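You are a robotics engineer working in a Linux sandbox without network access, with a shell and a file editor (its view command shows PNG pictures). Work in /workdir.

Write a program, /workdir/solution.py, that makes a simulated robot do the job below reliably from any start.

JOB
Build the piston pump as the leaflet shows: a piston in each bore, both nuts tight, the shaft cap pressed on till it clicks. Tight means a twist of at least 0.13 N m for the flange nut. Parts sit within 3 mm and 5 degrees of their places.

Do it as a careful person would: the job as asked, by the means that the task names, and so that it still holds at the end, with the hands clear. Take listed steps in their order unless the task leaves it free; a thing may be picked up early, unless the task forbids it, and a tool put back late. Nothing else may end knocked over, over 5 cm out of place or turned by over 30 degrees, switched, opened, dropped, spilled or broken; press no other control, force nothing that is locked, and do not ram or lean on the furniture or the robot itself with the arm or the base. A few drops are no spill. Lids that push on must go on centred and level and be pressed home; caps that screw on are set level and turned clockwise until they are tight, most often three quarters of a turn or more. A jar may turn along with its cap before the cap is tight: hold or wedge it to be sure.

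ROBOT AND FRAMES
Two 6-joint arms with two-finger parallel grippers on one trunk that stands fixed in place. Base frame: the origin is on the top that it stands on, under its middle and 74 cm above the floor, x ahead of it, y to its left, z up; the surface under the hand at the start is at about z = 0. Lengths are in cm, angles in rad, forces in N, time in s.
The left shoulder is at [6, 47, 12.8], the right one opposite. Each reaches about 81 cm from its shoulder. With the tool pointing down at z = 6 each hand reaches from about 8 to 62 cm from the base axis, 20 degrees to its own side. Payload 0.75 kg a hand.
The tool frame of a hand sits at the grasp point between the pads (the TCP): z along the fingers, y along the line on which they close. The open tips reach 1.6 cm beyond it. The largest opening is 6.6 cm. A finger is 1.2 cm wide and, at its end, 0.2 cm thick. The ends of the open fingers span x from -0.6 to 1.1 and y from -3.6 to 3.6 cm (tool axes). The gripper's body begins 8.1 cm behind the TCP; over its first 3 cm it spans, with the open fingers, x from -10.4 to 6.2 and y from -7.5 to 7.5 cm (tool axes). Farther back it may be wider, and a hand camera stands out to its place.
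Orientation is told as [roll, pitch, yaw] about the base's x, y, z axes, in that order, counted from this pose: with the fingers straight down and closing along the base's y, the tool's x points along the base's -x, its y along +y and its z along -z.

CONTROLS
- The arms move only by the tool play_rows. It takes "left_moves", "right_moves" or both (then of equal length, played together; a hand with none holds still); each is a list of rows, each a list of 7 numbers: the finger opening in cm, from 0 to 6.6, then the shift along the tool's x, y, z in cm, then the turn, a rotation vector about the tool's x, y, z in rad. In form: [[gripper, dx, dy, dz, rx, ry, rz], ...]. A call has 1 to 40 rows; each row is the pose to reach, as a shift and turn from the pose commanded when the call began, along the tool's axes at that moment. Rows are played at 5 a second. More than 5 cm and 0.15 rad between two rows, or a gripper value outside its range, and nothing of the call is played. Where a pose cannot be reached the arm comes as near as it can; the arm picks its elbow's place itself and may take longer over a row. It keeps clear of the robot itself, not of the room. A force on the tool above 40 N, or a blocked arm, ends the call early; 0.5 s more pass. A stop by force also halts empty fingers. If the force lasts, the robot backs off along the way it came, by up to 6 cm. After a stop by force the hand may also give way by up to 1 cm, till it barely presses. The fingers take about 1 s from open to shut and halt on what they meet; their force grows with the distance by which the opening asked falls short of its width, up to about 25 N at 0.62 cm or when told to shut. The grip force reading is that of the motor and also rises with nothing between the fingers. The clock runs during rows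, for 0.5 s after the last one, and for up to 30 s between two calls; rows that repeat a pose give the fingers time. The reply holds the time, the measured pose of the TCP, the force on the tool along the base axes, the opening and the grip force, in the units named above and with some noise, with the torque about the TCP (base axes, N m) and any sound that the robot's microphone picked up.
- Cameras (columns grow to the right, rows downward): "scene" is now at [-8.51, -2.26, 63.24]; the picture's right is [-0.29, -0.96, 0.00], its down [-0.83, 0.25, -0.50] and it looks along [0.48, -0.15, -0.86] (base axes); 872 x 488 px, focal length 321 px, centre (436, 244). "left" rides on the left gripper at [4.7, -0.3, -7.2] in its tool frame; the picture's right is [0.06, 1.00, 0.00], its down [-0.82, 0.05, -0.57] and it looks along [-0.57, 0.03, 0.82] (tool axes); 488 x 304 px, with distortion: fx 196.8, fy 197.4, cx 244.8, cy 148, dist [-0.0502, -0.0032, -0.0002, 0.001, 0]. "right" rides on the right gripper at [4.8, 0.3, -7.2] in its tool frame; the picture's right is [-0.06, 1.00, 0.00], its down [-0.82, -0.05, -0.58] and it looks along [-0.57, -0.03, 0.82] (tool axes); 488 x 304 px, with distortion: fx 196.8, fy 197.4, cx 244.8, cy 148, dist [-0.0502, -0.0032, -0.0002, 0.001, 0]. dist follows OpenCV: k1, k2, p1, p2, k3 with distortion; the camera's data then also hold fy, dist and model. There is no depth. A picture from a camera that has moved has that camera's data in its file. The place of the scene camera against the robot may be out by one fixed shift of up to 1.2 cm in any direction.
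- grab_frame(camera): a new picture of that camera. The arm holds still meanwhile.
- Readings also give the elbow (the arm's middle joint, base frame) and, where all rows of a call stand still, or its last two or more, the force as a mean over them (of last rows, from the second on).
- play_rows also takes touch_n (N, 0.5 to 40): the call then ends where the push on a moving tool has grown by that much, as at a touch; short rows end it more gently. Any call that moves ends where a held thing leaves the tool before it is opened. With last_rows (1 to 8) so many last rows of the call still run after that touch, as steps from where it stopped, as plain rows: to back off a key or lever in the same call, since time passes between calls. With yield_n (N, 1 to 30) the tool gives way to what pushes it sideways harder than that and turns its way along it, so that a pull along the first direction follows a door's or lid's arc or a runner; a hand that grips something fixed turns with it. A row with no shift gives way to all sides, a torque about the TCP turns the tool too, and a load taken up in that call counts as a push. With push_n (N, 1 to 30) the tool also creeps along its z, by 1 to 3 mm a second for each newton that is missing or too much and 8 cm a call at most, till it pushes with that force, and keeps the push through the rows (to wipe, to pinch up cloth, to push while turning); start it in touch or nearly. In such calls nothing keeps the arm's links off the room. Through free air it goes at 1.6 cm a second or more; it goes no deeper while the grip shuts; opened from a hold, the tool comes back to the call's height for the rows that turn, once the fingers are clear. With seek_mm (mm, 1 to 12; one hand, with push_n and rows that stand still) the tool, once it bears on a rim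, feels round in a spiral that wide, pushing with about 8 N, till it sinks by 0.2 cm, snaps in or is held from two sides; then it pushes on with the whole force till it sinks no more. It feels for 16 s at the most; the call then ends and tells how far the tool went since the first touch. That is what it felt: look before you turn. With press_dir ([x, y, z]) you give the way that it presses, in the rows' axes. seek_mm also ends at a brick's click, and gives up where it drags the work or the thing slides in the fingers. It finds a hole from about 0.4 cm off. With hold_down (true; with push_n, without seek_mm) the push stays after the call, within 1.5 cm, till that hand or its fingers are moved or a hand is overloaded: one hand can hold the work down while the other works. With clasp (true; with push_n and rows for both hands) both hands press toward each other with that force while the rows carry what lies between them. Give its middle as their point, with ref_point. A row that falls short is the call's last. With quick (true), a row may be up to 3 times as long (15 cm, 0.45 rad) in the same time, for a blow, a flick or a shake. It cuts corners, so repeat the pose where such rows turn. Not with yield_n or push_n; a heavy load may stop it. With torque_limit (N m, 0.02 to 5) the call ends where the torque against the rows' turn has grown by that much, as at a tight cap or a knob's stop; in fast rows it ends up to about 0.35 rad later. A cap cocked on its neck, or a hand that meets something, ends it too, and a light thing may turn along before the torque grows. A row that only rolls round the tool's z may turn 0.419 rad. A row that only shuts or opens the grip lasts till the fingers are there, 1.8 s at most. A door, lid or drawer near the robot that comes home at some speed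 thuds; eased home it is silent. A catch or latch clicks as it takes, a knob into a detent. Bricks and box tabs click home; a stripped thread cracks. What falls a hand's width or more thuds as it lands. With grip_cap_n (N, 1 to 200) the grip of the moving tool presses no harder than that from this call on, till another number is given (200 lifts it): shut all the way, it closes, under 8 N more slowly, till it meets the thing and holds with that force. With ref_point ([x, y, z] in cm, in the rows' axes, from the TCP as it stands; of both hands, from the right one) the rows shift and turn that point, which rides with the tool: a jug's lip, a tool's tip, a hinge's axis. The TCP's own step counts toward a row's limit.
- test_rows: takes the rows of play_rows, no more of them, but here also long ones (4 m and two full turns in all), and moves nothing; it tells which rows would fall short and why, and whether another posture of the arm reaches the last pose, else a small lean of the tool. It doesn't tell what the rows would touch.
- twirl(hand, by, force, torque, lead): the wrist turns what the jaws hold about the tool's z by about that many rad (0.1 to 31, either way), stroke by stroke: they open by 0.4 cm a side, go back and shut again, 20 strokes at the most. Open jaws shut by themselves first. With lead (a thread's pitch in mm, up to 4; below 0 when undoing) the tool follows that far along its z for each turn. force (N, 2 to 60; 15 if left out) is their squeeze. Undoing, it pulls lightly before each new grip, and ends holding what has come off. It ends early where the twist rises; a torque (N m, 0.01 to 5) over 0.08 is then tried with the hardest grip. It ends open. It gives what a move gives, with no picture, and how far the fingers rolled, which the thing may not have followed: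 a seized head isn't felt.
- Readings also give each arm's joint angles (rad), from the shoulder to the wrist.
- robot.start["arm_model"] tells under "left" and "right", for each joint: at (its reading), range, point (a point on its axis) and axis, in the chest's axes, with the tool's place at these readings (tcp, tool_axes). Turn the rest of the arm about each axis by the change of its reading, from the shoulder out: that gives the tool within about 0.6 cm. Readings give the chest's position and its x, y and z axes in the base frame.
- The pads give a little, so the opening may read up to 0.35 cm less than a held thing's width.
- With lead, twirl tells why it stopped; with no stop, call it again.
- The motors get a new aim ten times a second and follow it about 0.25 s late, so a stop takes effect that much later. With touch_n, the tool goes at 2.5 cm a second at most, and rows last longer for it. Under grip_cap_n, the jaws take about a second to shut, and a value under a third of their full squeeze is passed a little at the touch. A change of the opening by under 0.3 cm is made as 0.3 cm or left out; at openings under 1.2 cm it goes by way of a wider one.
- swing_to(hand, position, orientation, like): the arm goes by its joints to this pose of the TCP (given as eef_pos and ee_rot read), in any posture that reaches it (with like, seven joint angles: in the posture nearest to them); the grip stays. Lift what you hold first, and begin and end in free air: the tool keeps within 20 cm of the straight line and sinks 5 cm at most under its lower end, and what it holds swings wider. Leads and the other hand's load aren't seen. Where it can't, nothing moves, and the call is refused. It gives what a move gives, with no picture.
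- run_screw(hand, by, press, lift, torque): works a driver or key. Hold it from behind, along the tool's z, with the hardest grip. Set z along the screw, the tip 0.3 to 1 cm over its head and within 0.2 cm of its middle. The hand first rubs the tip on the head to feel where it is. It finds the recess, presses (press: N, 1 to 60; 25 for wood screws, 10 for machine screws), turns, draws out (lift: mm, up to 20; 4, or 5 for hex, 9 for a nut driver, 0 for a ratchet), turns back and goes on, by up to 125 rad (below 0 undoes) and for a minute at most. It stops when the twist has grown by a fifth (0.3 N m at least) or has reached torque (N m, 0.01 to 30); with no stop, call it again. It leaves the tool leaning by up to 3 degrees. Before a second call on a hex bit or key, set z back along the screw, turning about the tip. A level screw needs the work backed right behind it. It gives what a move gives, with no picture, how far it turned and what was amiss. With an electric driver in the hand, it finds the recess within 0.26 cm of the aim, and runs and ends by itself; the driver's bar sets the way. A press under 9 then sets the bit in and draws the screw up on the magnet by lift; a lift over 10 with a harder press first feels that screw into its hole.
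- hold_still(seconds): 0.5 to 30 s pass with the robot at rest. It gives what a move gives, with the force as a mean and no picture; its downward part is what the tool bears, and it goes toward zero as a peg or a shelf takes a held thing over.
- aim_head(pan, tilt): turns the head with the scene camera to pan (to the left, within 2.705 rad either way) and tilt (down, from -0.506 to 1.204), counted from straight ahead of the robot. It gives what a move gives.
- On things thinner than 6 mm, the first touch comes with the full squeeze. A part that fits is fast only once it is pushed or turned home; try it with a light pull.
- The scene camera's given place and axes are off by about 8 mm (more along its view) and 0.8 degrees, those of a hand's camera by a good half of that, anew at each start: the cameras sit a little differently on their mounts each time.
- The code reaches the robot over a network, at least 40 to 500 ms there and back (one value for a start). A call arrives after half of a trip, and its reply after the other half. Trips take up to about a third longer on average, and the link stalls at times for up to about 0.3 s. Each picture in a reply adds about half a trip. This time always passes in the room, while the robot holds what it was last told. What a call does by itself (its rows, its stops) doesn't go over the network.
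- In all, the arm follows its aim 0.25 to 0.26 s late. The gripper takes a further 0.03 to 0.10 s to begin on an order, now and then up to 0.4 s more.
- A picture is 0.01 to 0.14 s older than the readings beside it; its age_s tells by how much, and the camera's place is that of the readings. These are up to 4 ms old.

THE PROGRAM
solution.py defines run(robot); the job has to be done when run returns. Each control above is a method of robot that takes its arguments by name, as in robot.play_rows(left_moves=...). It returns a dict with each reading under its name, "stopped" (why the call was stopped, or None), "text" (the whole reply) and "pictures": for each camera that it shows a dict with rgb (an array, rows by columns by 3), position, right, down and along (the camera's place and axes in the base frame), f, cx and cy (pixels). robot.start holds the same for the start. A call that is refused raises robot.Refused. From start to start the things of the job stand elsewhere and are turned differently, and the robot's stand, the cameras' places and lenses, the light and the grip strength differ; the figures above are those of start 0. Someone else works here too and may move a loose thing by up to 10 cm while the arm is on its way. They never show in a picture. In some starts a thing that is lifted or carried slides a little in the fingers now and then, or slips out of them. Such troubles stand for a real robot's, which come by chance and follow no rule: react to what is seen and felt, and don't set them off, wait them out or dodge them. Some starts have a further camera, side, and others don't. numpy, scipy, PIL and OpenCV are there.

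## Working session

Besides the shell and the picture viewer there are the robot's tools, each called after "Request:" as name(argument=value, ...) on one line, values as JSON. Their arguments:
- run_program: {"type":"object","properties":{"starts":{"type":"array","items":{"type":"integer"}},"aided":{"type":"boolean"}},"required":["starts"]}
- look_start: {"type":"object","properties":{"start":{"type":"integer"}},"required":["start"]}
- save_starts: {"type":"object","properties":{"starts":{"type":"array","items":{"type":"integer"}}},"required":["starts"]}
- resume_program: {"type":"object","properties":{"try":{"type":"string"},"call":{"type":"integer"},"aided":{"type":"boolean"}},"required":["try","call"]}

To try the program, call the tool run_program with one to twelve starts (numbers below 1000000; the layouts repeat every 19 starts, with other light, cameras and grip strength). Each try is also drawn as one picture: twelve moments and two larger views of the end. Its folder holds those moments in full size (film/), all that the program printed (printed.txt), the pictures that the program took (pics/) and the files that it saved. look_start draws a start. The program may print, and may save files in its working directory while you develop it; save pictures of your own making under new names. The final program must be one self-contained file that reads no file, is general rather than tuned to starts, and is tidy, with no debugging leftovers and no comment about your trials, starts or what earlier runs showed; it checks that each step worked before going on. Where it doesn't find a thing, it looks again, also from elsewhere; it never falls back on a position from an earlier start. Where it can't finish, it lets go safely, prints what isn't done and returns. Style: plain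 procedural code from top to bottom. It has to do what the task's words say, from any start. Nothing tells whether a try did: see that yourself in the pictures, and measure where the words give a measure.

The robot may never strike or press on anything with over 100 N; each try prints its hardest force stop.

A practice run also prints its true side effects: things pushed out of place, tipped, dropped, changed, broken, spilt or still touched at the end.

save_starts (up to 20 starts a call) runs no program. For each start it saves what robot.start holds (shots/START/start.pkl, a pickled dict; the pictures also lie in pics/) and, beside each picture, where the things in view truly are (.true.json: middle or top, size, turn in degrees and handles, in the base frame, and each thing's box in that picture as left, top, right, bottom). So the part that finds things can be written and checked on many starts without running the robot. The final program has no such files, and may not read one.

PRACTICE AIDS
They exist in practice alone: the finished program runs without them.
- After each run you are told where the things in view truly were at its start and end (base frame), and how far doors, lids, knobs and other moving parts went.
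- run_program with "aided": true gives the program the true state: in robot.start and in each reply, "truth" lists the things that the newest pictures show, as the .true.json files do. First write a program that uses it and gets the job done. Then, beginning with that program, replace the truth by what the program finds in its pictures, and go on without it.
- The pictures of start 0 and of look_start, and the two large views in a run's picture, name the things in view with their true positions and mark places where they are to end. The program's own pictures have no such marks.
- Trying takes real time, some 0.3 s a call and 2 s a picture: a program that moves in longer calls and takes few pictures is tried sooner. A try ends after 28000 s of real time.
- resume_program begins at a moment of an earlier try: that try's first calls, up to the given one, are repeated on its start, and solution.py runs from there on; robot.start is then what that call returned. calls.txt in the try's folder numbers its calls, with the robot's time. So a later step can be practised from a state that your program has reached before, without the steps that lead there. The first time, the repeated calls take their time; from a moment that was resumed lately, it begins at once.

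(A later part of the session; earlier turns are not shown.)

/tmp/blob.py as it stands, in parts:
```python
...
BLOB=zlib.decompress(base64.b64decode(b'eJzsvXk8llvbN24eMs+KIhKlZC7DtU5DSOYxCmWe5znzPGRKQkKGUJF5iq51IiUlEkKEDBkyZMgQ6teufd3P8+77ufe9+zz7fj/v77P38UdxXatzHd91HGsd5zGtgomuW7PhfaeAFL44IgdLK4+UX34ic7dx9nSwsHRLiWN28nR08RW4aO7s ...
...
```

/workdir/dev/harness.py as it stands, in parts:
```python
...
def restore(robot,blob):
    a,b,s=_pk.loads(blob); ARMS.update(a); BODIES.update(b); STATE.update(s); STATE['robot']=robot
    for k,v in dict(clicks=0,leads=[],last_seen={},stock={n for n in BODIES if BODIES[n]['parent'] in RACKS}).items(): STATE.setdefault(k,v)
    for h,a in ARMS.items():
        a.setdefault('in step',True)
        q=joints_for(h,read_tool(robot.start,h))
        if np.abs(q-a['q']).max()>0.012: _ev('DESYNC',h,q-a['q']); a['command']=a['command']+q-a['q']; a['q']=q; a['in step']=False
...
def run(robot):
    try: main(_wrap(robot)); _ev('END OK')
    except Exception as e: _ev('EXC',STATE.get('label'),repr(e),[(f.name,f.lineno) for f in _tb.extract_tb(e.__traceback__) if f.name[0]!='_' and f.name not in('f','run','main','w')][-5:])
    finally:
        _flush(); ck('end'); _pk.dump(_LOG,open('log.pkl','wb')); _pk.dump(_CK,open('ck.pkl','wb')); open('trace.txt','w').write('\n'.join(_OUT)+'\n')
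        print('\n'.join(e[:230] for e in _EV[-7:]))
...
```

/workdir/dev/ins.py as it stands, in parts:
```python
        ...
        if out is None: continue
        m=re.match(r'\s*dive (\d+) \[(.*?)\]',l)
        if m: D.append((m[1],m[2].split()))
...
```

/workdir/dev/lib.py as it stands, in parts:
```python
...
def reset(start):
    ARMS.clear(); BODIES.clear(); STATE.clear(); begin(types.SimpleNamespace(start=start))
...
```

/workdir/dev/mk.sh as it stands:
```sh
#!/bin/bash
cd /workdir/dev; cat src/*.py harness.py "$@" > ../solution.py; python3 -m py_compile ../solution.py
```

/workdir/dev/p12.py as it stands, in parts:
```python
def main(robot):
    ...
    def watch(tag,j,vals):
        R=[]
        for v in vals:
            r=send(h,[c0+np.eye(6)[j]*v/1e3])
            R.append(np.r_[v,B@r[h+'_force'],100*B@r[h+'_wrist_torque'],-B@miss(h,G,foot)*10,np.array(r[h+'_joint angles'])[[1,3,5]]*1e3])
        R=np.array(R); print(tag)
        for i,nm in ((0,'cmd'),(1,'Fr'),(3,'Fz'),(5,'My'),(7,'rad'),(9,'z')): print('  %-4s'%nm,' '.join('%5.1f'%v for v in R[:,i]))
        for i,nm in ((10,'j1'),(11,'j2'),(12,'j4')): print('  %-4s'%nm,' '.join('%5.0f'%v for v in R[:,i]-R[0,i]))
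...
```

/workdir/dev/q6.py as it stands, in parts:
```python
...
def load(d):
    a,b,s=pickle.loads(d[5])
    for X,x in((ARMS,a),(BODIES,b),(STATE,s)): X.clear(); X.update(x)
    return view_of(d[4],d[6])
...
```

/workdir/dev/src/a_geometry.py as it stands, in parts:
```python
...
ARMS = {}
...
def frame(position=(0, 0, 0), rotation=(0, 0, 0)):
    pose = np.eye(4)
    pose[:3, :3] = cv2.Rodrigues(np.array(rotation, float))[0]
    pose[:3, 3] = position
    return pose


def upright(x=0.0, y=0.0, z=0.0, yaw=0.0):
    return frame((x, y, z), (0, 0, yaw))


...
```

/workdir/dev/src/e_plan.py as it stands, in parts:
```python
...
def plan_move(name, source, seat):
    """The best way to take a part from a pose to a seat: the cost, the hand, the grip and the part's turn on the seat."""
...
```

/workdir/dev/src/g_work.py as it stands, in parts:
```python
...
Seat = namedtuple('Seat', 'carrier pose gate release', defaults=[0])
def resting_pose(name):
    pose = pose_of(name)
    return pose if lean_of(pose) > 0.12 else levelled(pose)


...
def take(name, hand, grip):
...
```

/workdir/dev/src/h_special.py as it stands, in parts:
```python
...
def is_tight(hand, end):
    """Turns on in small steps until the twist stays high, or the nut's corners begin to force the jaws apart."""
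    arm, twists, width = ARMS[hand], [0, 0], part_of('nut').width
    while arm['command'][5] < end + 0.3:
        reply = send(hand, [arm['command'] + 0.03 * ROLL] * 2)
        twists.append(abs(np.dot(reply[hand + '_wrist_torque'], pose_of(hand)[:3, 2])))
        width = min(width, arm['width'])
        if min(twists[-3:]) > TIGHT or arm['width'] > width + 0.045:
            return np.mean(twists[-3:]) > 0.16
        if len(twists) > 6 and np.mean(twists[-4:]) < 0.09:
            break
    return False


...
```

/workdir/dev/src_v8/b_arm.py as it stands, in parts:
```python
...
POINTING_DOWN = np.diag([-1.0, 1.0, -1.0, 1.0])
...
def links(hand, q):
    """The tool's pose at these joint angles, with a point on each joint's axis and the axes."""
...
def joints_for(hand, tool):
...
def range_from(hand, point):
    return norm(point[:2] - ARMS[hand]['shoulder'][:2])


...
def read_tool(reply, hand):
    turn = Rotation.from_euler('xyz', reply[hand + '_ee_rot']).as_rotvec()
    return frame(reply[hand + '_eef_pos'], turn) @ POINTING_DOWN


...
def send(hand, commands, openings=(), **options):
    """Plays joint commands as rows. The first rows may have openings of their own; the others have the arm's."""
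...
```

View /tmp/a.jpg

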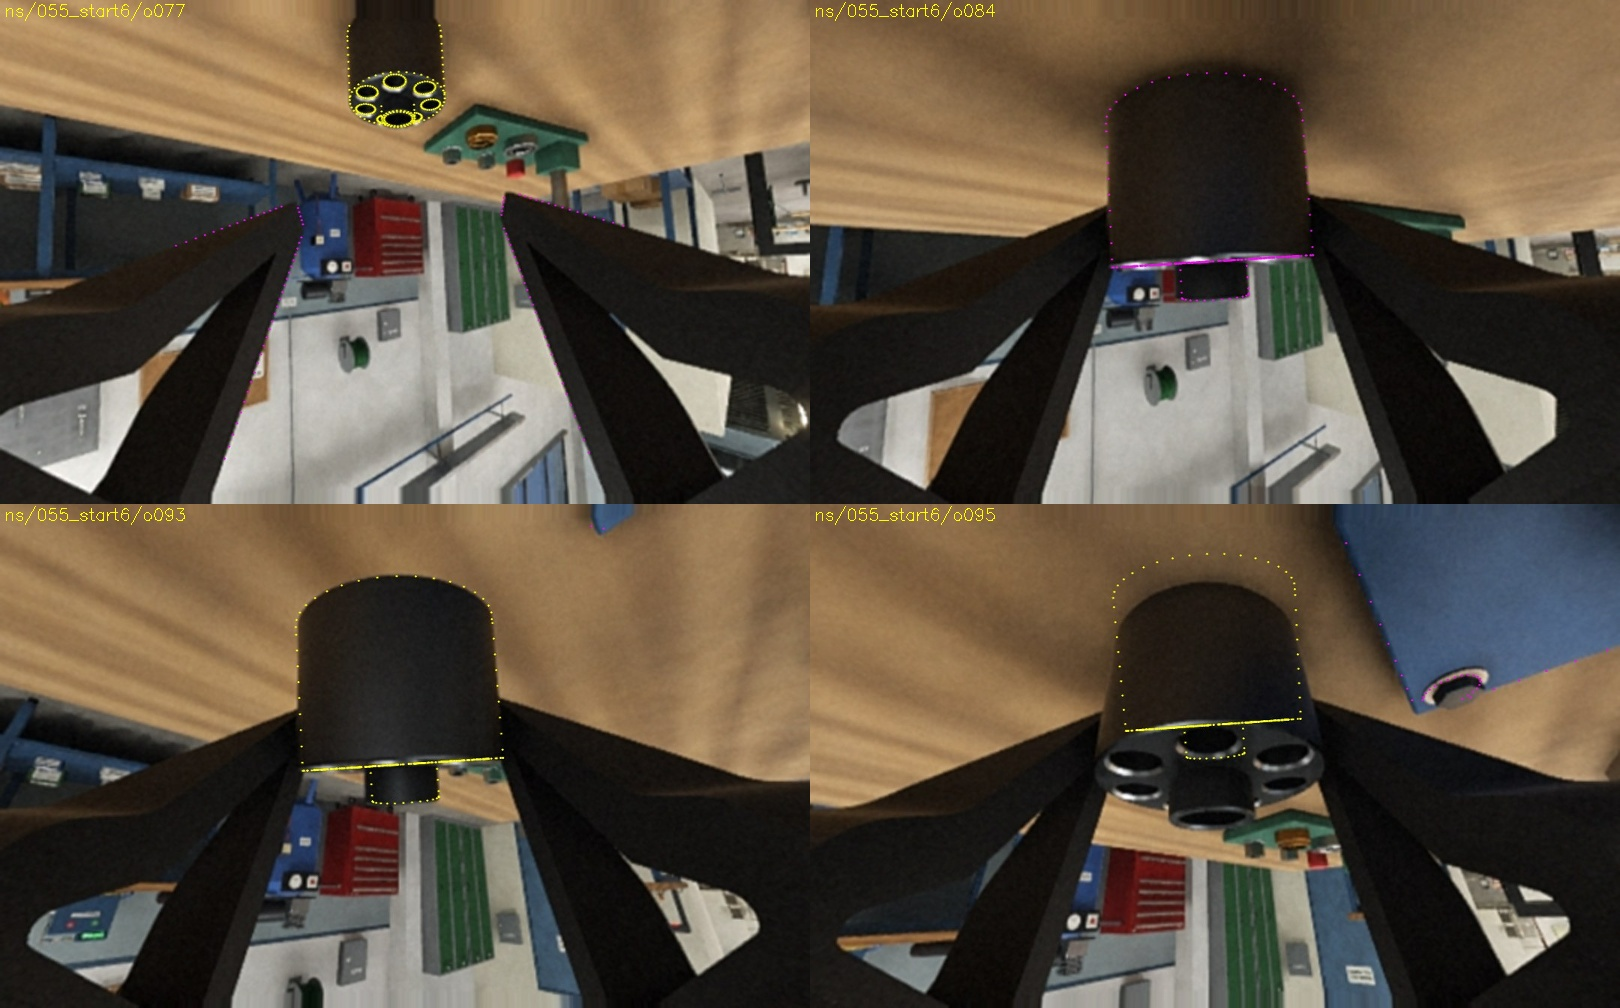

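```bash
cd /workdir/dev; cat > k1.py <<'E'
from lib import *
import re
for f in sorted(glob.glob('/workdir/runs/05[0-5]_start*/trace.txt')):
    run=f.split('/')[-2]; L=None; cur=None
    lines=open(f).read().split('\n'); out=[]
    for i,l in enumerate(lines):
        m=re.match(r'TAKE (barrel|housing) (\w+) tilt (\S+)',l)
        if m: cur=m.groups()
        m=re.match(r'\s*grip (\d+) 0 ',l)
        if m and cur:
            if L is None: L=pickle.load(open(f.replace('trace.txt','log.pkl'),'rb'))
            if L[0][2]['t']>1: break
            reset(L[0][2]); n=int(m[1]); h=cur[1]
            s=''
            for k in (n+1,):
                r=L[k][2]; q=joints_for(h,read_tool(r,h)); tool,pts,ax=links(h,q)
                tau=(np.cross(ax,tool[:3,3]-pts)/100)@np.array(r[h+'_force'])+ax@np.array(r[h+'_wrist_torque'])
                r0=L[n][2]
                s+=' range %.0f wrist %.0f q2 %.2f dq2 %.3f dz %.1f tau2 %.1f tau3 %.1f'%(range_from(h,tool[:3,3]),range_from(h,pts[3]),q[1],q[1]-r0[h+'_joint angles'][1],r[h+'_eef_pos'][2]-r0[h+'_eef_pos'][2],tau[1],tau[2])
            print(run,*cur,s,'BLOCKED' if any('blocked' in x for x in lines[i:i+30]) else ''); cur=None
E
python3 k1.py | sort -k2,2 -k6,6n; python3 - <<'E'
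import json,glob,numpy as np
for s in range(19):
    out={}
    for f in glob.glob('/workdir/shots/%d/pics/*.true.json'%s):
        d=json.load(open(f)); d=d if isinstance(d,list) else d.get('things',d)
        for t in d:
            n=t.get('name'); p=t.get('middle') or t.get('top')
            if n and any(k in n for k in('barrel','housing','base','fixture')): out[n]=(p[:2],round(min(np.hypot(p[0]-6,p[1]-y) for y in(47,-47))))
    print(s,out)
E
```

```text
050_start4 barrel right 0.00  range 25 wrist 25 q2 -0.19 dq2 -0.093 dz 3.9 tau2 1.1 tau3 1.1 
051_start11 barrel right 0.00  range 26 wrist 25 q2 -0.19 dq2 -0.086 dz 3.7 tau2 2.5 tau3 2.4 
051_start15 barrel right 0.00  range 27 wrist 27 q2 -0.14 dq2 -0.080 dz 3.6 tau2 2.7 tau3 2.2 
052_start16 barrel right 0.00  range 27 wrist 27 q2 -0.13 dq2 -0.077 dz 3.7 tau2 2.3 tau3 1.9 
053_start15 barrel right 0.30  range 27 wrist 21 q2 -0.33 dq2 -0.099 dz 3.5 tau2 2.3 tau3 2.3 
053_start0 barrel right 0.15  range 30 wrist 27 q2 -0.14 dq2 -0.094 dz 3.9 tau2 1.3 tau3 1.1 
051_start14 barrel right 0.00  range 31 wrist 32 q2 0.02 dq2 -0.067 dz 3.5 tau2 3.2 tau3 2.6 
051_start14 barrel right 0.00  range 31 wrist 33 q2 0.03 dq2 -0.064 dz 3.5 tau2 2.9 tau3 2.2 
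051_start17 barrel right 0.00  range 31 wrist 31 q2 -0.01 dq2 -0.073 dz 3.5 tau2 2.8 tau3 2.2 
050_start3 barrel right 0.00  range 32 wrist 33 q2 0.03 dq2 -0.067 dz 3.5 tau2 3.3 tau3 2.8 
050_start0 barrel right 0.00  range 34 wrist 34 q2 0.07 dq2 -0.061 dz 3.4 tau2 3.7 tau3 2.9 
050_start7 barrel right 0.00  range 34 wrist 34 q2 0.08 dq2 -0.061 dz 3.4 tau2 3.3 tau3 2.6 
051_start12 barrel right 0.00  range 36 wrist 37 q2 0.15 dq2 -0.054 dz 3.4 tau2 3.0 tau3 1.7 
050_start1 barrel right 0.30  range 37 wrist 32 q2 0.04 dq2 -0.058 dz 2.8 tau2 3.5 tau3 2.6 
050_start9 barrel right 0.00  range 37 wrist 37 q2 0.17 dq2 -0.056 dz 3.4 tau2 3.6 tau3 2.2 
053_start9 barrel right 0.00  range 37 wrist 37 q2 0.17 dq2 -0.058 dz 3.4 tau2 3.2 tau3 1.9 
050_start10 barrel right 0.30  range 38 wrist 33 q2 0.06 dq2 -0.063 dz 3.1 tau2 4.1 tau3 3.2 
051_start13 barrel right 0.00  range 38 wrist 38 q2 0.18 dq2 -0.067 dz 4.0 tau2 -0.5 tau3 -0.9 
051_start13 barrel right 0.00  range 38 wrist 38 q2 0.19 dq2 -0.048 dz 3.2 tau2 3.6 tau3 2.2 
052_start13 barrel right 0.00  range 38 wrist 38 q2 0.20 dq2 -0.051 dz 3.2 tau2 3.7 tau3 2.2 
052_start29 barrel right 0.30  range 38 wrist 33 q2 0.06 dq2 -0.070 dz 3.2 tau2 3.4 tau3 2.7 
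051_start18 barrel left 0.00  range 40 wrist 41 q2 0.26 dq2 -0.048 dz 3.2 tau2 3.7 tau3 2.1 
051_start21 barrel right 0.00  range 40 wrist 41 q2 0.29 dq2 -0.046 dz 3.2 tau2 3.7 tau3 2.6 
055_start18 barrel left 0.00  range 40 wrist 41 q2 0.26 dq2 -0.047 dz 3.4 tau2 3.5 tau3 2.0 
055_start2 barrel right 0.00  range 40 wrist 41 q2 0.29 dq2 -0.050 dz 3.3 tau2 3.8 tau3 2.5 
050_start2 barrel left 0.00  range 44 wrist 43 q2 0.34 dq2 -0.063 dz 3.9 tau2 1.7 tau3 1.2 
051_start23 barrel left 0.00  range 45 wrist 46 q2 0.42 dq2 -0.037 dz 3.1 tau2 4.3 tau3 2.4 
055_start4 barrel left 0.00  range 45 wrist 46 q2 0.42 dq2 -0.039 dz 3.0 tau2 4.4 tau3 2.3 
050_start5 barrel left 0.00  range 50 wrist 50 q2 0.56 dq2 -0.028 dz 2.9 tau2 4.6 tau3 2.5 
050_start8 barrel left 0.00  range 51 wrist 51 q2 0.61 dq2 -0.021 dz 2.7 tau2 4.8 tau3 2.5 
055_start6 barrel right 0.90  range 73 wrist 57 q2 0.99 dq2 -0.011 dz 0.2 tau2 7.4 tau3 4.1 BLOCKED
053_start0 housing right 0.30  range 29 wrist 26 q2 -0.27 dq2 -0.056 dz 3.6 tau2 2.5 tau3 2.7 
050_start7 housing right 0.30  range 41 wrist 36 q2 0.06 dq2 -0.040 dz 3.2 tau2 3.1 tau3 2.4 
052_start13 housing right 0.30  range 43 wrist 38 q2 0.12 dq2 -0.035 dz 3.0 tau2 3.8 tau3 2.7 
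053_start9 housing right 0.15  range 46 wrist 44 q2 0.32 dq2 -0.020 dz 3.0 tau2 3.4 tau3 2.2 
050_start8 housing right 0.60  range 47 wrist 37 q2 0.12 dq2 -0.047 dz 2.8 tau2 4.1 tau3 3.3 
053_start15 housing right 0.45  range 47 wrist 38 q2 0.15 dq2 -0.035 dz 3.0 tau2 3.7 tau3 2.7 Traceback (most recent call last):
  File "<stdin>", line 8, in <module>
TypeError: 'NoneType' object is not subscriptable
```

```bash
cd /workdir/dev; ls /workdir/shots | tr '\n' ' '; f=$(ls /workdir/shots/6/pics/*.true.json | head -1); head -c 600 $f; python3 - <<'E'
import json,glob,numpy as np
print()
for s in range(19):
    out={}
    for f in glob.glob('/workdir/shots/%d/pics/*.true.json'%s):
        d=json.load(open(f)); d=d if isinstance(d,list) else d.get('things',d)
        for t in d:
            n=t.get('name'); p=t.get('middle') or t.get('top')
            if p and n and any(k in n for k in('barrel','housing','valve','cap','shaft')) : out[n[:9]]=(round(p[0]),round(p[1]),'r%d'%min(np.hypot(p[0]-6,p[1]-y) for y in(47,-47)))
    print(s,out)
E
grep -h SURVEY ../runs/05[0-5]_start*/trace.txt | sed 's/array//g; s/  */ /g' | cut -c1-60 | awk '{print $4,$5,$6,$7}' | tr '\n' ';'
```

```text
0 1 10 11 12 13 14 15 16 17 18 2 3 4 5 6 7 8 9 {"time_s": 0.0, "things": [{"name": "valve plate", "centre": [29.0, -44.7, 2.7], "size": [5.8, 5.8, 0.6], "yaw": 96.0, "tilt": 0, "foot_top_z": [2.4, 3.0]}, {"name": "cylinder barrel", "centre": [61.4, 1.3, 2.5], "size": [5.8, 5.8, 5.0], "yaw": 121.0, "tilt": 0, "foot_top_z": [0.0, 5.0], "box": [11, 127, 50, 153]}, {"name": "guide collar", "centre": [64.0, 13.9, 1.9], "size": [3.0, 3.0, 1.4], "yaw": 104.0, "tilt": 0, "foot_top_z": [1.2, 2.6]}, {"name": "retainer plate", "centre": [28.1, -36.2, 2.6], "size": [5.8, 5.8, 0.4], "yaw": 96.0, "tilt": 0, "foot_top_z":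 [2.4, 2.8]}, {"name": "piston", 
0 {}
1 {}
2 {}
3 {}
4 {}
5 {}
6 {}
7 {}
8 {}
9 {}
10 {}
11 {}
12 {}
13 {}
14 {}
15 {}
16 {}
17 {}
18 {}
-0.22, -1.57])), ('plate rack',;4.96, -1.57])), ('plate rack',;2.98, -1.59])), ('plate rack',;0.11, -1.56])), ('plate rack',;-4.57, -1.57])), ('plate rack',;-0.29, 1.56])), ('plate rack',;5.19, -1.57])), ('plate rack',;-5.82, -1.58])), ('plate rack',;5.26, -1.56])), ('plate rack',;-4.91, -1.57])), ('plate rack',;, -5.79, -1.59])), ('plate;-5.12, -1.57])), ('plate rack',;-5.23, -1.58])), ('plate rack',;-4.84, -1.57])), ('plate rack',;-5.12, -1.58])), ('plate rack',;-4.23, -1.56])), ('plate rack',;-5.86, -1.58])), ('plate rack',;-2.52, 2.36])), ('plate rack',;0.21, -1.56])), ('plate rack',;-0.27, 1.56])), ('plate rack',;4.3 , -1.57])), ('plate;-6.06, -1.59])), ('plate rack',;-4.89, -1.57])), ('plate rack',;4.32, -1.58])), ('plate rack',;46.31, -10.01, 1.56])), ('plate;, -0.17, -1.57])), ('plate;-5.08, -1.57])), ('plate rack',;-5.24, -1.57])), ('plate rack',;-2.48, 2.36])), ('plate rack',;, 0.82, -1.56])), ('plate;, -0.32, 1.56])), ('plate;46.1 , -10.04, 1.56])),;
```

```bash
cd /workdir/dev; python3 - <<'E'
import json,glob,numpy as np
for s in range(19):
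    out={}
    f=sorted(glob.glob('/workdir/shots/%d/pics/*.true.json'%s))
    for ff in f:
      for t in json.load(open(ff))['things']:
        n=t.get('name'); p=t.get('centre')
        for k in('barrel','housing','fixture','base','valve','collar','cap'):
            if p and k in n: out[k]='%d,%d r%d/%d'%(round(p[0]),round(p[1]),*[np.hypot(p[0]-6,p[1]-y) for y in(47,-47)])
    print(s,' | '.join(k+' '+v for k,v in sorted(out.items())))
E
```

```text
0 barrel 9,-14 r60/33 | collar 19,-21 r69/29 | housing 31,-32 r82/29 | valve 43,32 r39/87
1 barrel 16,-11 r58/37 | collar 27,-25 r75/29 | housing 47,-22 r80/47 | valve 44,36 r40/91
2 barrel 14,-6 r54/41 | cap 14,-32 r79/16 | collar 20,-23 r71/27 | housing 38,-24 r77/39 | valve 40,27 r39/81
3 barrel 22,-19 r67/32 | cap 22,-44 r92/16 | collar 22,-33 r81/21 | housing 42,-32 r86/38 | valve 42,24 r42/78
4 barrel 33,11 r45/63 | collar 20,18 r32/66 | housing 1,26 r21/73 | valve 2,-30 r77/17
5 barrel 15,-2 r50/45 | cap 15,-21 r68/27 | collar 25,-17 r66/35 | housing 44,-19 r76/47 | valve 42,31 r39/86
6 barrel 61,1 r71/73 | collar 64,14 r66/84 | housing 41,13 r48/69 | valve 29,-45 r94/23
7 barrel 26,-20 r69/33 | collar 15,-22 r69/26 | housing 40,-23 r78/41 | valve 37,21 r40/74
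8 barrel 18,-2 r50/46 | cap 11,-33 r80/15 | collar 17,-23 r70/26 | housing 46,-20 r78/47 | valve 44,33 r40/88
9 barrel 12,-11 r58/36 | collar 10,-21 r68/25 | housing 47,-26 r83/46 | valve 44,20 r47/76
10 barrel 20,-11 r59/38 | collar 22,-22 r70/29 | housing 44,-24 r80/44 | valve 46,34 r42/90
11 barrel 14,-22 r69/25 | collar 29,-26 r76/30 | housing 41,-31 r85/38 | valve 48,23 r48/81
12 barrel 18,-13 r61/36 | collar 26,-31 r80/25 | housing 39,-30 r84/36 | valve 46,25 r45/82
13 barrel 16,-10 r57/38 | collar 16,-22 r70/26 | housing 40,-19 r74/43 | valve 42,19 r46/74
14 barrel 22,-20 r68/31 | cap 21,-46 r94/15 | collar 20,-35 r83/18 | housing 37,-26 r79/37 | valve 39,24 r40/78
15 barrel 14,-21 r68/26 | cap 20,-41 r89/15 | collar 26,-31 r80/25 | housing 44,-20 r76/46 | valve 42,29 r39/83
16 barrel 13,-20 r67/27 | collar 26,-24 r74/30 | housing 43,-32 r87/39 | valve 46,30 r43/87
17 barrel 25,-23 r72/31 | collar 14,-19 r66/28 | housing 47,-25 r82/46 | valve 44,24 r44/80
18 barrel 28,13 r40/64 | cap 11,31 r16/78 | collar 10,20 r26/67 | housing -8,15 r35/63 | valve 33,-34 r85/30
```

```bash
cd /workdir/dev; cat > k2.py <<'E'
from lib import *
L=pickle.load(open('/workdir/runs/055_start6/log.pkl','rb')); reset(L[0][2]); h='right'
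for n in (87,90):
    kw=L[n][1]; cmd=frame(kw['position'],Rotation.from_euler('xyz',kw['orientation']).as_rotvec())@POINTING_DOWN
    print('swing',joints_for(h,cmd),'got',joints_for(h,read_tool(L[n][2],h)))
    for k,row in enumerate(L[n+1][1]['right_moves'][:9]):
        t=cmd@frame(row[1:4],row[4:]); print(k+1,joints_for(h,t),t[:3,3])
    print('stopped',joints_for(h,read_tool(L[n+1][2],h)),L[n+1][2]['right_eef_pos'])
for n in range(81,97):
    r=L[n][2]
    if 't' not in r: continue
    q=joints_for(h,read_tool(r,h)); tool,pts,ax=links(h,q)
    print(n,q,(np.cross(ax,tool[:3,3]-pts)/100)@np.array(r[h+'_force'])+ax@np.array(r[h+'_wrist_torque']))
print(L[85][2]['text'])
E
python3 k2.py
```

```text
swing [ 0.738  0.956  0.651 -0.041  0.775 -0.092] got [ 0.738  0.982  0.661 -0.041  0.78  -0.095]
1 [ 0.738  0.914  0.64  -0.041  0.795 -0.094] [59.438  0.76  12.832]
2 [ 0.738  0.883  0.626 -0.046  0.811 -0.089] [59.415  0.636 15.453]
3 [ 0.738  0.848  0.611 -0.047  0.83  -0.088] [59.261  0.466 18.349]
4 [ 0.727  0.815  0.611 -0.031  0.854 -0.119] [59.202 -0.272 20.346]
5 [ 0.699  0.786  0.679  0.006  0.896 -0.227] [59.031 -2.288 18.698]
6 [ 0.671  0.757  0.733  0.043  0.939 -0.335] [58.787 -4.23  17.778]
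7 [ 0.642  0.728  0.788  0.08   0.982 -0.444] [58.37  -6.173 16.924]
8 [ 0.613  0.698  0.843  0.118  1.026 -0.555] [57.784 -8.103 16.147]
9 [ 0.584  0.669  0.898  0.156  1.07  -0.666] [ 57.036 -10.005  15.454]
stopped [ 0.724  0.977  0.669 -0.025  0.863 -0.143] [58.65, -0.92, 6.25]
swing [ 0.728  0.954  0.627 -0.029  0.903 -0.14 ] got [ 0.728  0.977  0.631 -0.03   0.91  -0.139]
1 [ 0.728  0.91   0.608 -0.031  0.925 -0.138] [58.718 -0.662 12.77 ]
2 [ 0.728  0.88   0.59  -0.035  0.945 -0.133] [58.698 -0.791 15.422]
3 [ 0.728  0.846  0.569 -0.036  0.966 -0.132] [58.536 -0.964 18.353]
4 [ 0.716  0.814  0.587 -0.018  0.992 -0.171] [58.342 -1.879 19.49 ]
5 [ 0.687  0.783  0.645  0.02   1.029 -0.28 ] [58.173 -3.767 18.58 ]
6 [ 0.658  0.753  0.704  0.058  1.067 -0.391] [57.837 -5.669 17.73 ]
7 [ 0.628  0.723  0.763  0.097  1.104 -0.503] [57.337 -7.571 16.948]
8 [ 0.598  0.692  0.823  0.136  1.143 -0.616] [56.677 -9.458 16.243]
9 [ 0.568  0.661  0.883  0.175  1.181 -0.73 ] [ 55.864 -11.316  15.621]
stopped [ 0.714  0.976  0.635 -0.01   0.989 -0.194] [57.86, -2.28, 6.27]
81 [ 0.748  0.992  0.85  -0.03   0.368 -0.071] [-0.175 -2.015 -1.64   0.048 -0.631  0.062]
82 [ 0.748  0.994  0.852 -0.038  0.367 -0.069] [ 0.192 -2.686 -1.346 -0.053 -0.237 -0.032]
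83 [ 0.748  0.987  0.824 -0.04   0.466 -0.066] [ 0.584  7.371  4.109  0.057  1.173 -0.036]
85 [ 0.737  0.981  0.69  -0.034  0.718 -0.097] [-0.233  2.399  0.777 -0.062 -0.214 -0.014]
86 [ 0.738  0.976  0.651 -0.041  0.775 -0.092] [ 0.591  6.496  3.085  0.148  0.268 -0.01 ]
87 [ 0.738  0.982  0.661 -0.041  0.78  -0.095] [-0.082  2.333  0.726 -0.029 -0.173 -0.022]
88 [ 0.724  0.977  0.669 -0.025  0.863 -0.143] [ 0.001  5.503  5.051  0.005  2.843 -0.023]
89 [ 0.728  0.974  0.627 -0.029  0.903 -0.14 ] [ 0.822  6.288  3.196  0.167  0.372 -0.075]
90 [ 0.728  0.977  0.631 -0.03   0.91  -0.139] [-0.271  2.269  1.455 -0.083  0.489 -0.028]
91 [ 0.714  0.976  0.635 -0.01   0.989 -0.194] [-0.297  5.267  4.913 -0.088  2.878 -0.032]
92 [ 0.715  0.969  0.552 -0.018  1.06  -0.186] [ 0.729  6.882  4.27   0.201  1.244 -0.013]
94 [ 0.691  0.966  0.739  0.061  0.96  -0.313] [-0.262  5.138  5.241 -0.139  2.903  0.014]
96 [ 0.241  0.487  1.619  0.878  1.211 -2.013] [ 1.24   0.353  1.626 -0.359  1.207 -0.041]
t: 159.2
left_eef_pos: [31.55, 46.82, 35.93]
left_ee_rot: [-0.012, 0.019, -0.005]
left_force: [1.0, 0.7, 2.2]
left_wrist_torque: [0.03, 0.14, -0.03]
left_width: 6.61
left_grasp_force: 0.1
left_joint angles: [-0.002, -0.239, 0.0, 1.379, 0.014, 2.021, -0.002]
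left_elbow: [4.71, 47.01, 43.41]
right_eef_pos: [59.45, 0.93, 6.88]
right_ee_rot: [-0.136, -0.743, 0.904]
right_force: [3.7, 2.9, -3.8]
right_wrist_torque: [0.01, -0.06, -0.01]
right_width: 5.74
right_grasp_force: 33.3
right_joint angles: [0.738, 0.984, 0.0, 0.684, -0.035, 0.721, -0.098]
right_elbow: [26.9, -28.0, 24.41]
right joints allow a turn about the tool's z of: [3.142, -2.967]
chest position: [0.01, -0.01, 12.8]
chest axes: [[1.0, 0.0, -0.0001], [0.0, 1.0, 0.0], [0.0001, 0.0, 1.0]]
stops so far: 1
stopped in row 7 (right hand): the arm was blocked; the commanded pose is now the measured one
```

```bash
cd /workdir/dev; cat res.py; cat > r9.py <<'E'
def main(robot):
    restore(robot,BLOB)
    cost,hand,grip,turn=plan_move('barrel',resting_pose('barrel'),Seat(None,upright(38,-28),0))
    take('barrel',hand,grip); arm=ARMS[hand]
    def show(tag,r):
        q=arm['q']; tool,pts,ax=links(hand,q)
        print(tag,'cmd',arm['command'][1:5],'q',q[1:5].round(3).tolist(),tool[:3,3],'tau',((np.cross(ax,tool[:3,3]-pts)/100)@np.array(r[hand+'_force'])+ax@np.array(r[hand+'_wrist_torque']))[1:3],(r['stopped'] or '')[:50])
    for q3,tilt in ((0.6,0.85),(0.4,0.8),(0.35,0.6),(0.35,0.4),(0.35,0.2),(0.35,0.0),(0.35,-0.2),(0.35,-0.2)):
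        q=arm['q'].copy(); c=arm['command'].copy()
        c[1]=q[1]-0.09; c[2]=q3; c[4]=min(2.1,np.pi-tilt-q[1]-q3)
        show((q3,tilt),send(hand,[*np.linspace(arm['command'],c,4)[1:],c]))
        if arm['q'][1]<0.8: break
E
python3 res.py 055_start6 s0 r9.py; grep "checkpoint s0" ../runs/055_start6/trace.txt
```

```text
# usage: res.py RUNDIR tag probe.py  -> builds solution.py with the checkpoint embedded
import sys,pickle,base64,zlib,subprocess,glob
d=glob.glob(f'/workdir/runs/{sys.argv[1]}*')[0]; C=pickle.load(open(d+'/ck.pkl','rb'))
if sys.argv[2] not in C: print({k:v[0] for k,v in C.items()}); sys.exit()
n,b=C[sys.argv[2]]
open('/tmp/blob.py','w').write(f"import base64,zlib\nBLOB=zlib.decompress(base64.b64decode({base64.b64encode(zlib.compress(b))!r}))\n_OFFSET[0]={n}\n")
subprocess.run(['/workdir/dev/mk.sh','/tmp/blob.py',sys.argv[3]]); print('try',d.split('/')[-1],'call',n)
try 055_start6 call 75
== checkpoint s0 call 75 t 129.4 cpu 25
```

Request:
resume_program(try="055_start6", call=75)

```text
start 6: the program ran to its end; ended at 154 s after 17 calls; force stops 0; side effects: pump barrel is still touched; picture: runs/056_start6/film.png
truly, at the start (base frame, cm): valve plate middle [29.0, -44.7, 2.7], turned 96.0 degrees; cylinder barrel middle [61.4, 1.3, 2.5], turned 121.0 degrees; guide collar middle [64.0, 13.9, 1.9], turned 104.0 degrees; retainer plate middle [28.1, -36.2, 2.6], turned 96.0 degrees; piston middle [50.8, -43.9, 3.6], turned 57.0 degrees; piston middle [53.0, -40.6, 3.6], turned 57.0 degrees; piston middle [55.1, -37.2, 3.6], turned 57.0 degrees; piston middle [57.3, -33.8, 3.6], turned 57.0 degrees; piston middle [48.5, -40.1, 3.6], turned 57.0 degrees; piston middle [50.7, -36.7, 3.6], turned 57.0 degrees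; piston middle [52.8, -33.4, 3.6], turned 57.0 degrees; drive shaft middle [61.4, 24.6, 6.6], turned 104.0 degrees; thrust plate middle [27.2, -27.8, 2.7], turned 96.0 degrees; shaft bearing middle [62.9, 19.3, 1.8], turned 104.0 degrees; pump housing middle [40.6, 12.7, 4.9], turned 72.0 degrees; flange nut middle [68.7, 15.1, 1.9], turned 104.0 degrees
truly, at the end (base frame, cm): valve plate middle [46.5, -10.0, 4.3], turned 90.0 degrees; cylinder barrel middle [44.2, -13.6, 16.3], turned 130.0 degrees; guide collar middle [64.0, 13.9, 1.9], turned 104.0 degrees; retainer plate middle [28.0, -36.2, 2.6], turned 96.0 degrees; piston middle [53.0, -40.6, 3.6], turned 57.0 degrees; piston middle [55.1, -37.2, 3.6], turned 57.0 degrees; piston middle [57.3, -33.8, 3.6], turned 57.0 degrees; piston middle [50.7, -36.7, 3.6], turned 57.0 degrees; piston middle [52.8, -33.4, 3.6], turned 57.0 degrees; drive shaft middle [61.4, 24.6, 6.6], turned 104.0 degrees; thrust plate middle [27.1, -27.8, 2.7], turned 96.0 degrees; shaft bearing middle [62.9, 19.3, 1.8], turned 104.0 degrees; pump housing middle [40.6, 12.7, 4.9], turned 72.0 degrees; flange nut middle [68.7, 15.1, 1.9], turned 104.0 degrees; flange nut middle [67.5, 19.9, 1.9], turned 104.0 degrees; shaft cap middle [66.5, 24.8, 2.2], turned 104.0 degrees
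(0.6, 0.85) cmd [ 0.91  0.6  -0.03  0.7 ] q [0.985, 0.63, -0.041, 0.692] [59.96  2.32  9.66] tau [7.05 4.25] 
(0.4, 0.8) cmd [ 0.89  0.4  -0.03  0.96] q [0.963, 0.432, -0.032, 0.953] [59.12  1.39 16.25] tau [6.65 4.14] 
(0.35, 0.6) cmd [ 0.87  0.35 -0.03  1.23] q [0.95, 0.385, -0.034, 1.222] [56.42 -1.22 15.73] tau [6.49 3.53] 
(0.35, 0.4) cmd [ 0.86  0.35 -0.03  1.44] q [0.954, 0.358, -0.035, 1.447] [53.73 -3.75 14.41] tau [ 2.91 -0.36] 
(0.35, 0.2) cmd [ 0.86  0.35 -0.03  1.64] q [0.953, 0.318, -0.037, 1.665] [51.01 -6.32 14.57] tau [4.75 2.56] 
(0.35, 0.0) cmd [ 0.86  0.35 -0.03  1.84] q [0.939, 0.401, -0.033, 1.813] [48.05 -8.92 12.53] tau [ 2.43 -1.67] 
(0.35, -0.2) cmd [ 0.85  0.35 -0.03  2.05] q [0.913, 0.353, -0.033, 2.053] [ 44.92 -11.78  15.69] tau [4.27 2.09] 
(0.35, -0.2) cmd [ 0.82  0.35 -0.03  2.08] q [0.889, 0.359, -0.034, 2.069] [ 44.59 -12.1   16.85] tau [ 2.72 -0.11] 
92 END OK
```

```bash
cd /workdir/dev; cat > r9.py <<'E'
def main(robot):
    restore(robot,BLOB)
    cost,hand,grip,turn=plan_move('barrel',resting_pose('barrel'),Seat(None,upright(38,-28),0))
    take('barrel',hand,grip); arm=ARMS[hand]
    def show(tag,r):
        q=arm['q']; tool,pts,ax=links(hand,q)
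        print(tag,'cmd',arm['command'][1:5],'q',q[1:5].round(3).tolist(),tool[:3,3],'tau',((np.cross(ax,tool[:3,3]-pts)/100)@np.array(r[hand+'_force'])+ax@np.array(r[hand+'_wrist_torque']))[1:3],(r['stopped'] or '')[:50])
    for k in range(9):
        c=arm['command'].copy()
        c[1]=arm['q'][1]-0.13; c[2]=0.55; c[4]=min(2.1,c[4]+0.25)
        show(k,send(hand,[*np.linspace(arm['command'],c,4)[1:],c,c]))
        if arm['q'][1]<0.7: break
E
python3 res.py 055_start6 s0 r9.py
```

```text
try 055_start6 call 75
```

Request:
resume_program(try="055_start6", call=75)

```text
start 6: the program ran to its end; ended at 157 s after 18 calls; force stops 1, the hardest at 40 N; side effects: pump barrel is still touched; picture: runs/057_start6/film.png
truly, at the start (base frame, cm): valve plate middle [29.0, -44.7, 2.7], turned 96.0 degrees; cylinder barrel middle [61.4, 1.3, 2.5], turned 121.0 degrees; guide collar middle [64.0, 13.9, 1.9], turned 104.0 degrees; retainer plate middle [28.1, -36.2, 2.6], turned 96.0 degrees; piston middle [50.8, -43.9, 3.6], turned 57.0 degrees; piston middle [53.0, -40.6, 3.6], turned 57.0 degrees; piston middle [55.1, -37.2, 3.6], turned 57.0 degrees; piston middle [57.3, -33.8, 3.6], turned 57.0 degrees; piston middle [48.5, -40.1, 3.6], turned 57.0 degrees; piston middle [50.7, -36.7, 3.6], turned 57.0 degrees; piston middle [52.8, -33.4, 3.6], turned 57.0 degrees; drive shaft middle [61.4, 24.6, 6.6], turned 104.0 degrees; thrust plate middle [27.2, -27.8, 2.7], turned 96.0 degrees; shaft bearing middle [62.9, 19.3, 1.8], turned 104.0 degrees; pump housing middle [40.6, 12.7, 4.9], turned 72.0 degrees; flange nut middle [68.7, 15.1, 1.9], turned 104.0 degrees
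truly, at the end (base frame, cm): valve plate middle [46.5, -10.0, 4.3], turned 89.0 degrees; cylinder barrel middle [42.1, -16.1, 15.6], turned 125.0 degrees; guide collar middle [64.0, 13.9, 1.9], turned 104.0 degrees; retainer plate middle [28.0, -36.2, 2.6], turned 96.0 degrees; piston middle [50.8, -43.9, 3.6], turned 57.0 degrees; piston middle [53.0, -40.6, 3.6], turned 57.0 degrees; piston middle [55.1, -37.2, 3.6], turned 57.0 degrees; piston middle [57.3, -33.8, 3.6], turned 57.0 degrees; piston middle [48.5, -40.1, 3.6], turned 57.0 degrees; piston middle [50.7, -36.7, 3.6], turned 57.0 degrees; piston middle [52.8, -33.4, 3.6], turned 57.0 degrees; drive shaft middle [61.4, 24.6, 6.6], turned 104.0 degrees; thrust plate middle [27.1, -27.8, 2.7], turned 96.0 degrees; shaft bearing middle [62.9, 19.3, 1.8], turned 104.0 degrees; pump housing middle [40.6, 12.7, 4.9], turned 72.0 degrees; flange nut middle [68.7, 15.1, 1.9], turned 104.0 degrees
0 cmd [ 0.86  0.55 -0.04  0.71] q [0.976, 0.561, -0.047, 0.722] [60.39  2.65 12.97] tau [7.58 3.72] 
1 cmd [ 0.85  0.55 -0.04  0.96] q [0.974, 0.562, -0.044, 0.967] [57.86  0.17  9.74] tau [5.82 0.46] 
2 cmd [ 0.98  0.59 -0.04  1.18] q [0.977, 0.594, -0.044, 1.179] [54.79 -2.77  6.1 ] tau [ 1.58 -0.03] stopped in row 5 (right hand): the arm was blocked
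3 cmd [ 0.97  0.54 -0.05  1.42] q [0.973, 0.537, -0.046, 1.42] [52.52 -5.52  7.03] tau [4.75 4.73] stopped in row 5 (right hand): the arm was blocked
4 cmd [ 0.84  0.55 -0.05  1.67] q [0.927, 0.555, -0.046, 1.649] [49.15 -8.7   8.71] tau [ 0.72 -4.47] 
5 cmd [ 0.91  0.57 -0.05  1.87] q [0.912, 0.572, -0.046, 1.871] [ 45.72 -11.84   9.51] tau [3.38 2.44] stopped in row 5 (right hand): the arm was blocked
6 cmd [ 0.91  0.56 -0.05  2.08] q [0.907, 0.563, -0.047, 2.079] [ 42.88 -14.34  11.25] tau [3.76 3.05] stopped in row 5 (right hand): the arm was blocked
7 cmd [ 0.9   0.57 -0.05  2.08] q [0.903, 0.572, -0.049, 2.075] [ 42.85 -14.43  11.18] tau [1.97 0.4 ] stopped in row 5 (right hand): the force on the to
8 cmd [ 0.77  0.55 -0.05  2.1 ] q [0.819, 0.555, -0.051, 2.097] [ 42.67 -14.55  15.86] tau [4.54 2.03] 
87 STOPPED 87 stopped in row 5 (right hand): the arm was blocked; the commanded pose is now the measured
88 STOPPED 88 stopped in row 5 (right hand): the arm was blocked; the commanded pose is now the measured
90 STOPPED 90 stopped in row 5 (right hand): the arm was blocked; the commanded pose is now the measured
91 STOPPED 91 stopped in row 5 (right hand): the arm was blocked; the commanded pose is now the measured
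92 STOPPED 92 stopped in row 5 (right hand): the force on the tool passed its limit at 40 N (the reading
93 END OK
```

```bash
cd /workdir/dev; cat > k3.py <<'E'
from lib import *
import re
def torque(h,q,m):
    tool,pts,ax=links(h,q); s=pts[0]; e=pts[2]; w=pts[3]; t=tool[:3,3]
    R=lambda p:range_from(h,p)/100
    return 9.8*(0.79*R(s+0.7*(e-s))+0.32*R(e+0.33*(w-e))+0.41*R(e+0.8*(w-e))+0.115*R(w+0.2*(t-w))+0.85*R(w+0.55*(t-w))+m*R(t))+2.5
for f in sorted(glob.glob('/workdir/runs/05[0-5]_start*/trace.txt')):
    run=f.split('/')[-2]; L=None; cur=None
    lines=open(f).read().split('\n'); out=[]
    for i,l in enumerate(lines):
        m=re.match(r'PUT (barrel|housing) (\w+)',l)
        if m: cur=m.groups(); D=[]
        m=re.match(r'\s*travel (\d+) (\w+)',l)
        if m: h=m[2]
        m=re.match(r'\s*dive (\d+) \[(.*?)\]',l)
        if m and cur: D.append((int(m[1]),m[2]))
        if cur and ('rests' in l or 'MISHAP' in l):
            if L is None: L=pickle.load(open(f.replace('trace.txt','log.pkl'),'rb'))
            if L[0][2]['t']>1 or not D: break
            reset(L[0][2]); r=L[D[0][0]][2]; q=joints_for(h,read_tool(r,h)); tool,pts,ax=links(h,q)
            print('%.1f'%torque(h,q,0.68),run,*cur,'range %.0f wrist %.0f'%(range_from(h,tool[:3,3]),range_from(h,pts[3])),len(D),[d[1] for d in D[:3]]); cur=None
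E
python3 k3.py | sort -n | tail -14 | cut -c1-170
```

```text
14.0 050_start4 barrel base range 48 wrist 48 4 ['1.5 0.7 2.2', '-2.2  0.3 -0.6', '-0.2 -0.6 -0.4']
14.0 051_start23 barrel base range 48 wrist 49 3 ['-1.7  0.6 -3.9', ' 0.2  0.1 -1.2', '-0.4  0.6 -0.7']
14.0 055_start4 barrel base range 48 wrist 49 4 ['-0.1 -0.9 -3.9', '-0.9  0.9 -0.3', '-0.6  0.4 -0.8']
14.4 050_start8 housing base range 56 wrist 46 8 ['-2.7 -1.  -5.4', '0.6 2.  0.5', ' 0.4  0.9 -2. ']
14.5 050_start2 barrel base range 51 wrist 50 3 [' 0.1 -0.2  1. ', ' 0.1 -0.6 -0.2', ' 0.2  0.3 -0.1']
14.5 051_start21 barrel base range 50 wrist 51 3 ['-1.1 -0.2 -4.8', '-0.3 -0.4  0.1', '-0.3 -0.3  0.6']
14.5 055_start2 barrel base range 50 wrist 51 8 ['-1.  -2.5 -5.1', '0.6 0.7 0.5', '-0.8  0.9  0. ']
14.6 050_start0 barrel base range 50 wrist 51 6 ['-1.4 -2.  -4.4', '0.7 0.4 0.1', '0.5 1.2 0.2']
14.8 051_start18 barrel base range 51 wrist 52 4 ['-0.5 -1.5 -4.5', '-0.7  0.6  0.4', '-0.2  0.2  0.3']
14.9 055_start18 barrel base range 51 wrist 52 6 [' 0.5 -0.1 -4.7', '-2.4 -0.1 -0.2', '-1.   0.4  0.7']
15.4 050_start1 barrel base range 57 wrist 51 4 ['-1.9 -1.9 -8.5', '-0.2  0.1 -1.4', '0.3 0.5 0.4']
15.4 052_start29 barrel base range 56 wrist 52 5 ['-1.9 -0.2 -6. ', '0.9 0.4 0.8', '-0.9  0.1 -0.3']
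15.5 050_start10 barrel base range 56 wrist 52 3 ['-1.9  1.2 -6. ', '-0.1  0.3  0.5', '-0.6 -0.1 -0.5']
17.7 055_start6 barrel None range 67 wrist 58 1 ['272.3 103.3 -11.9']
```

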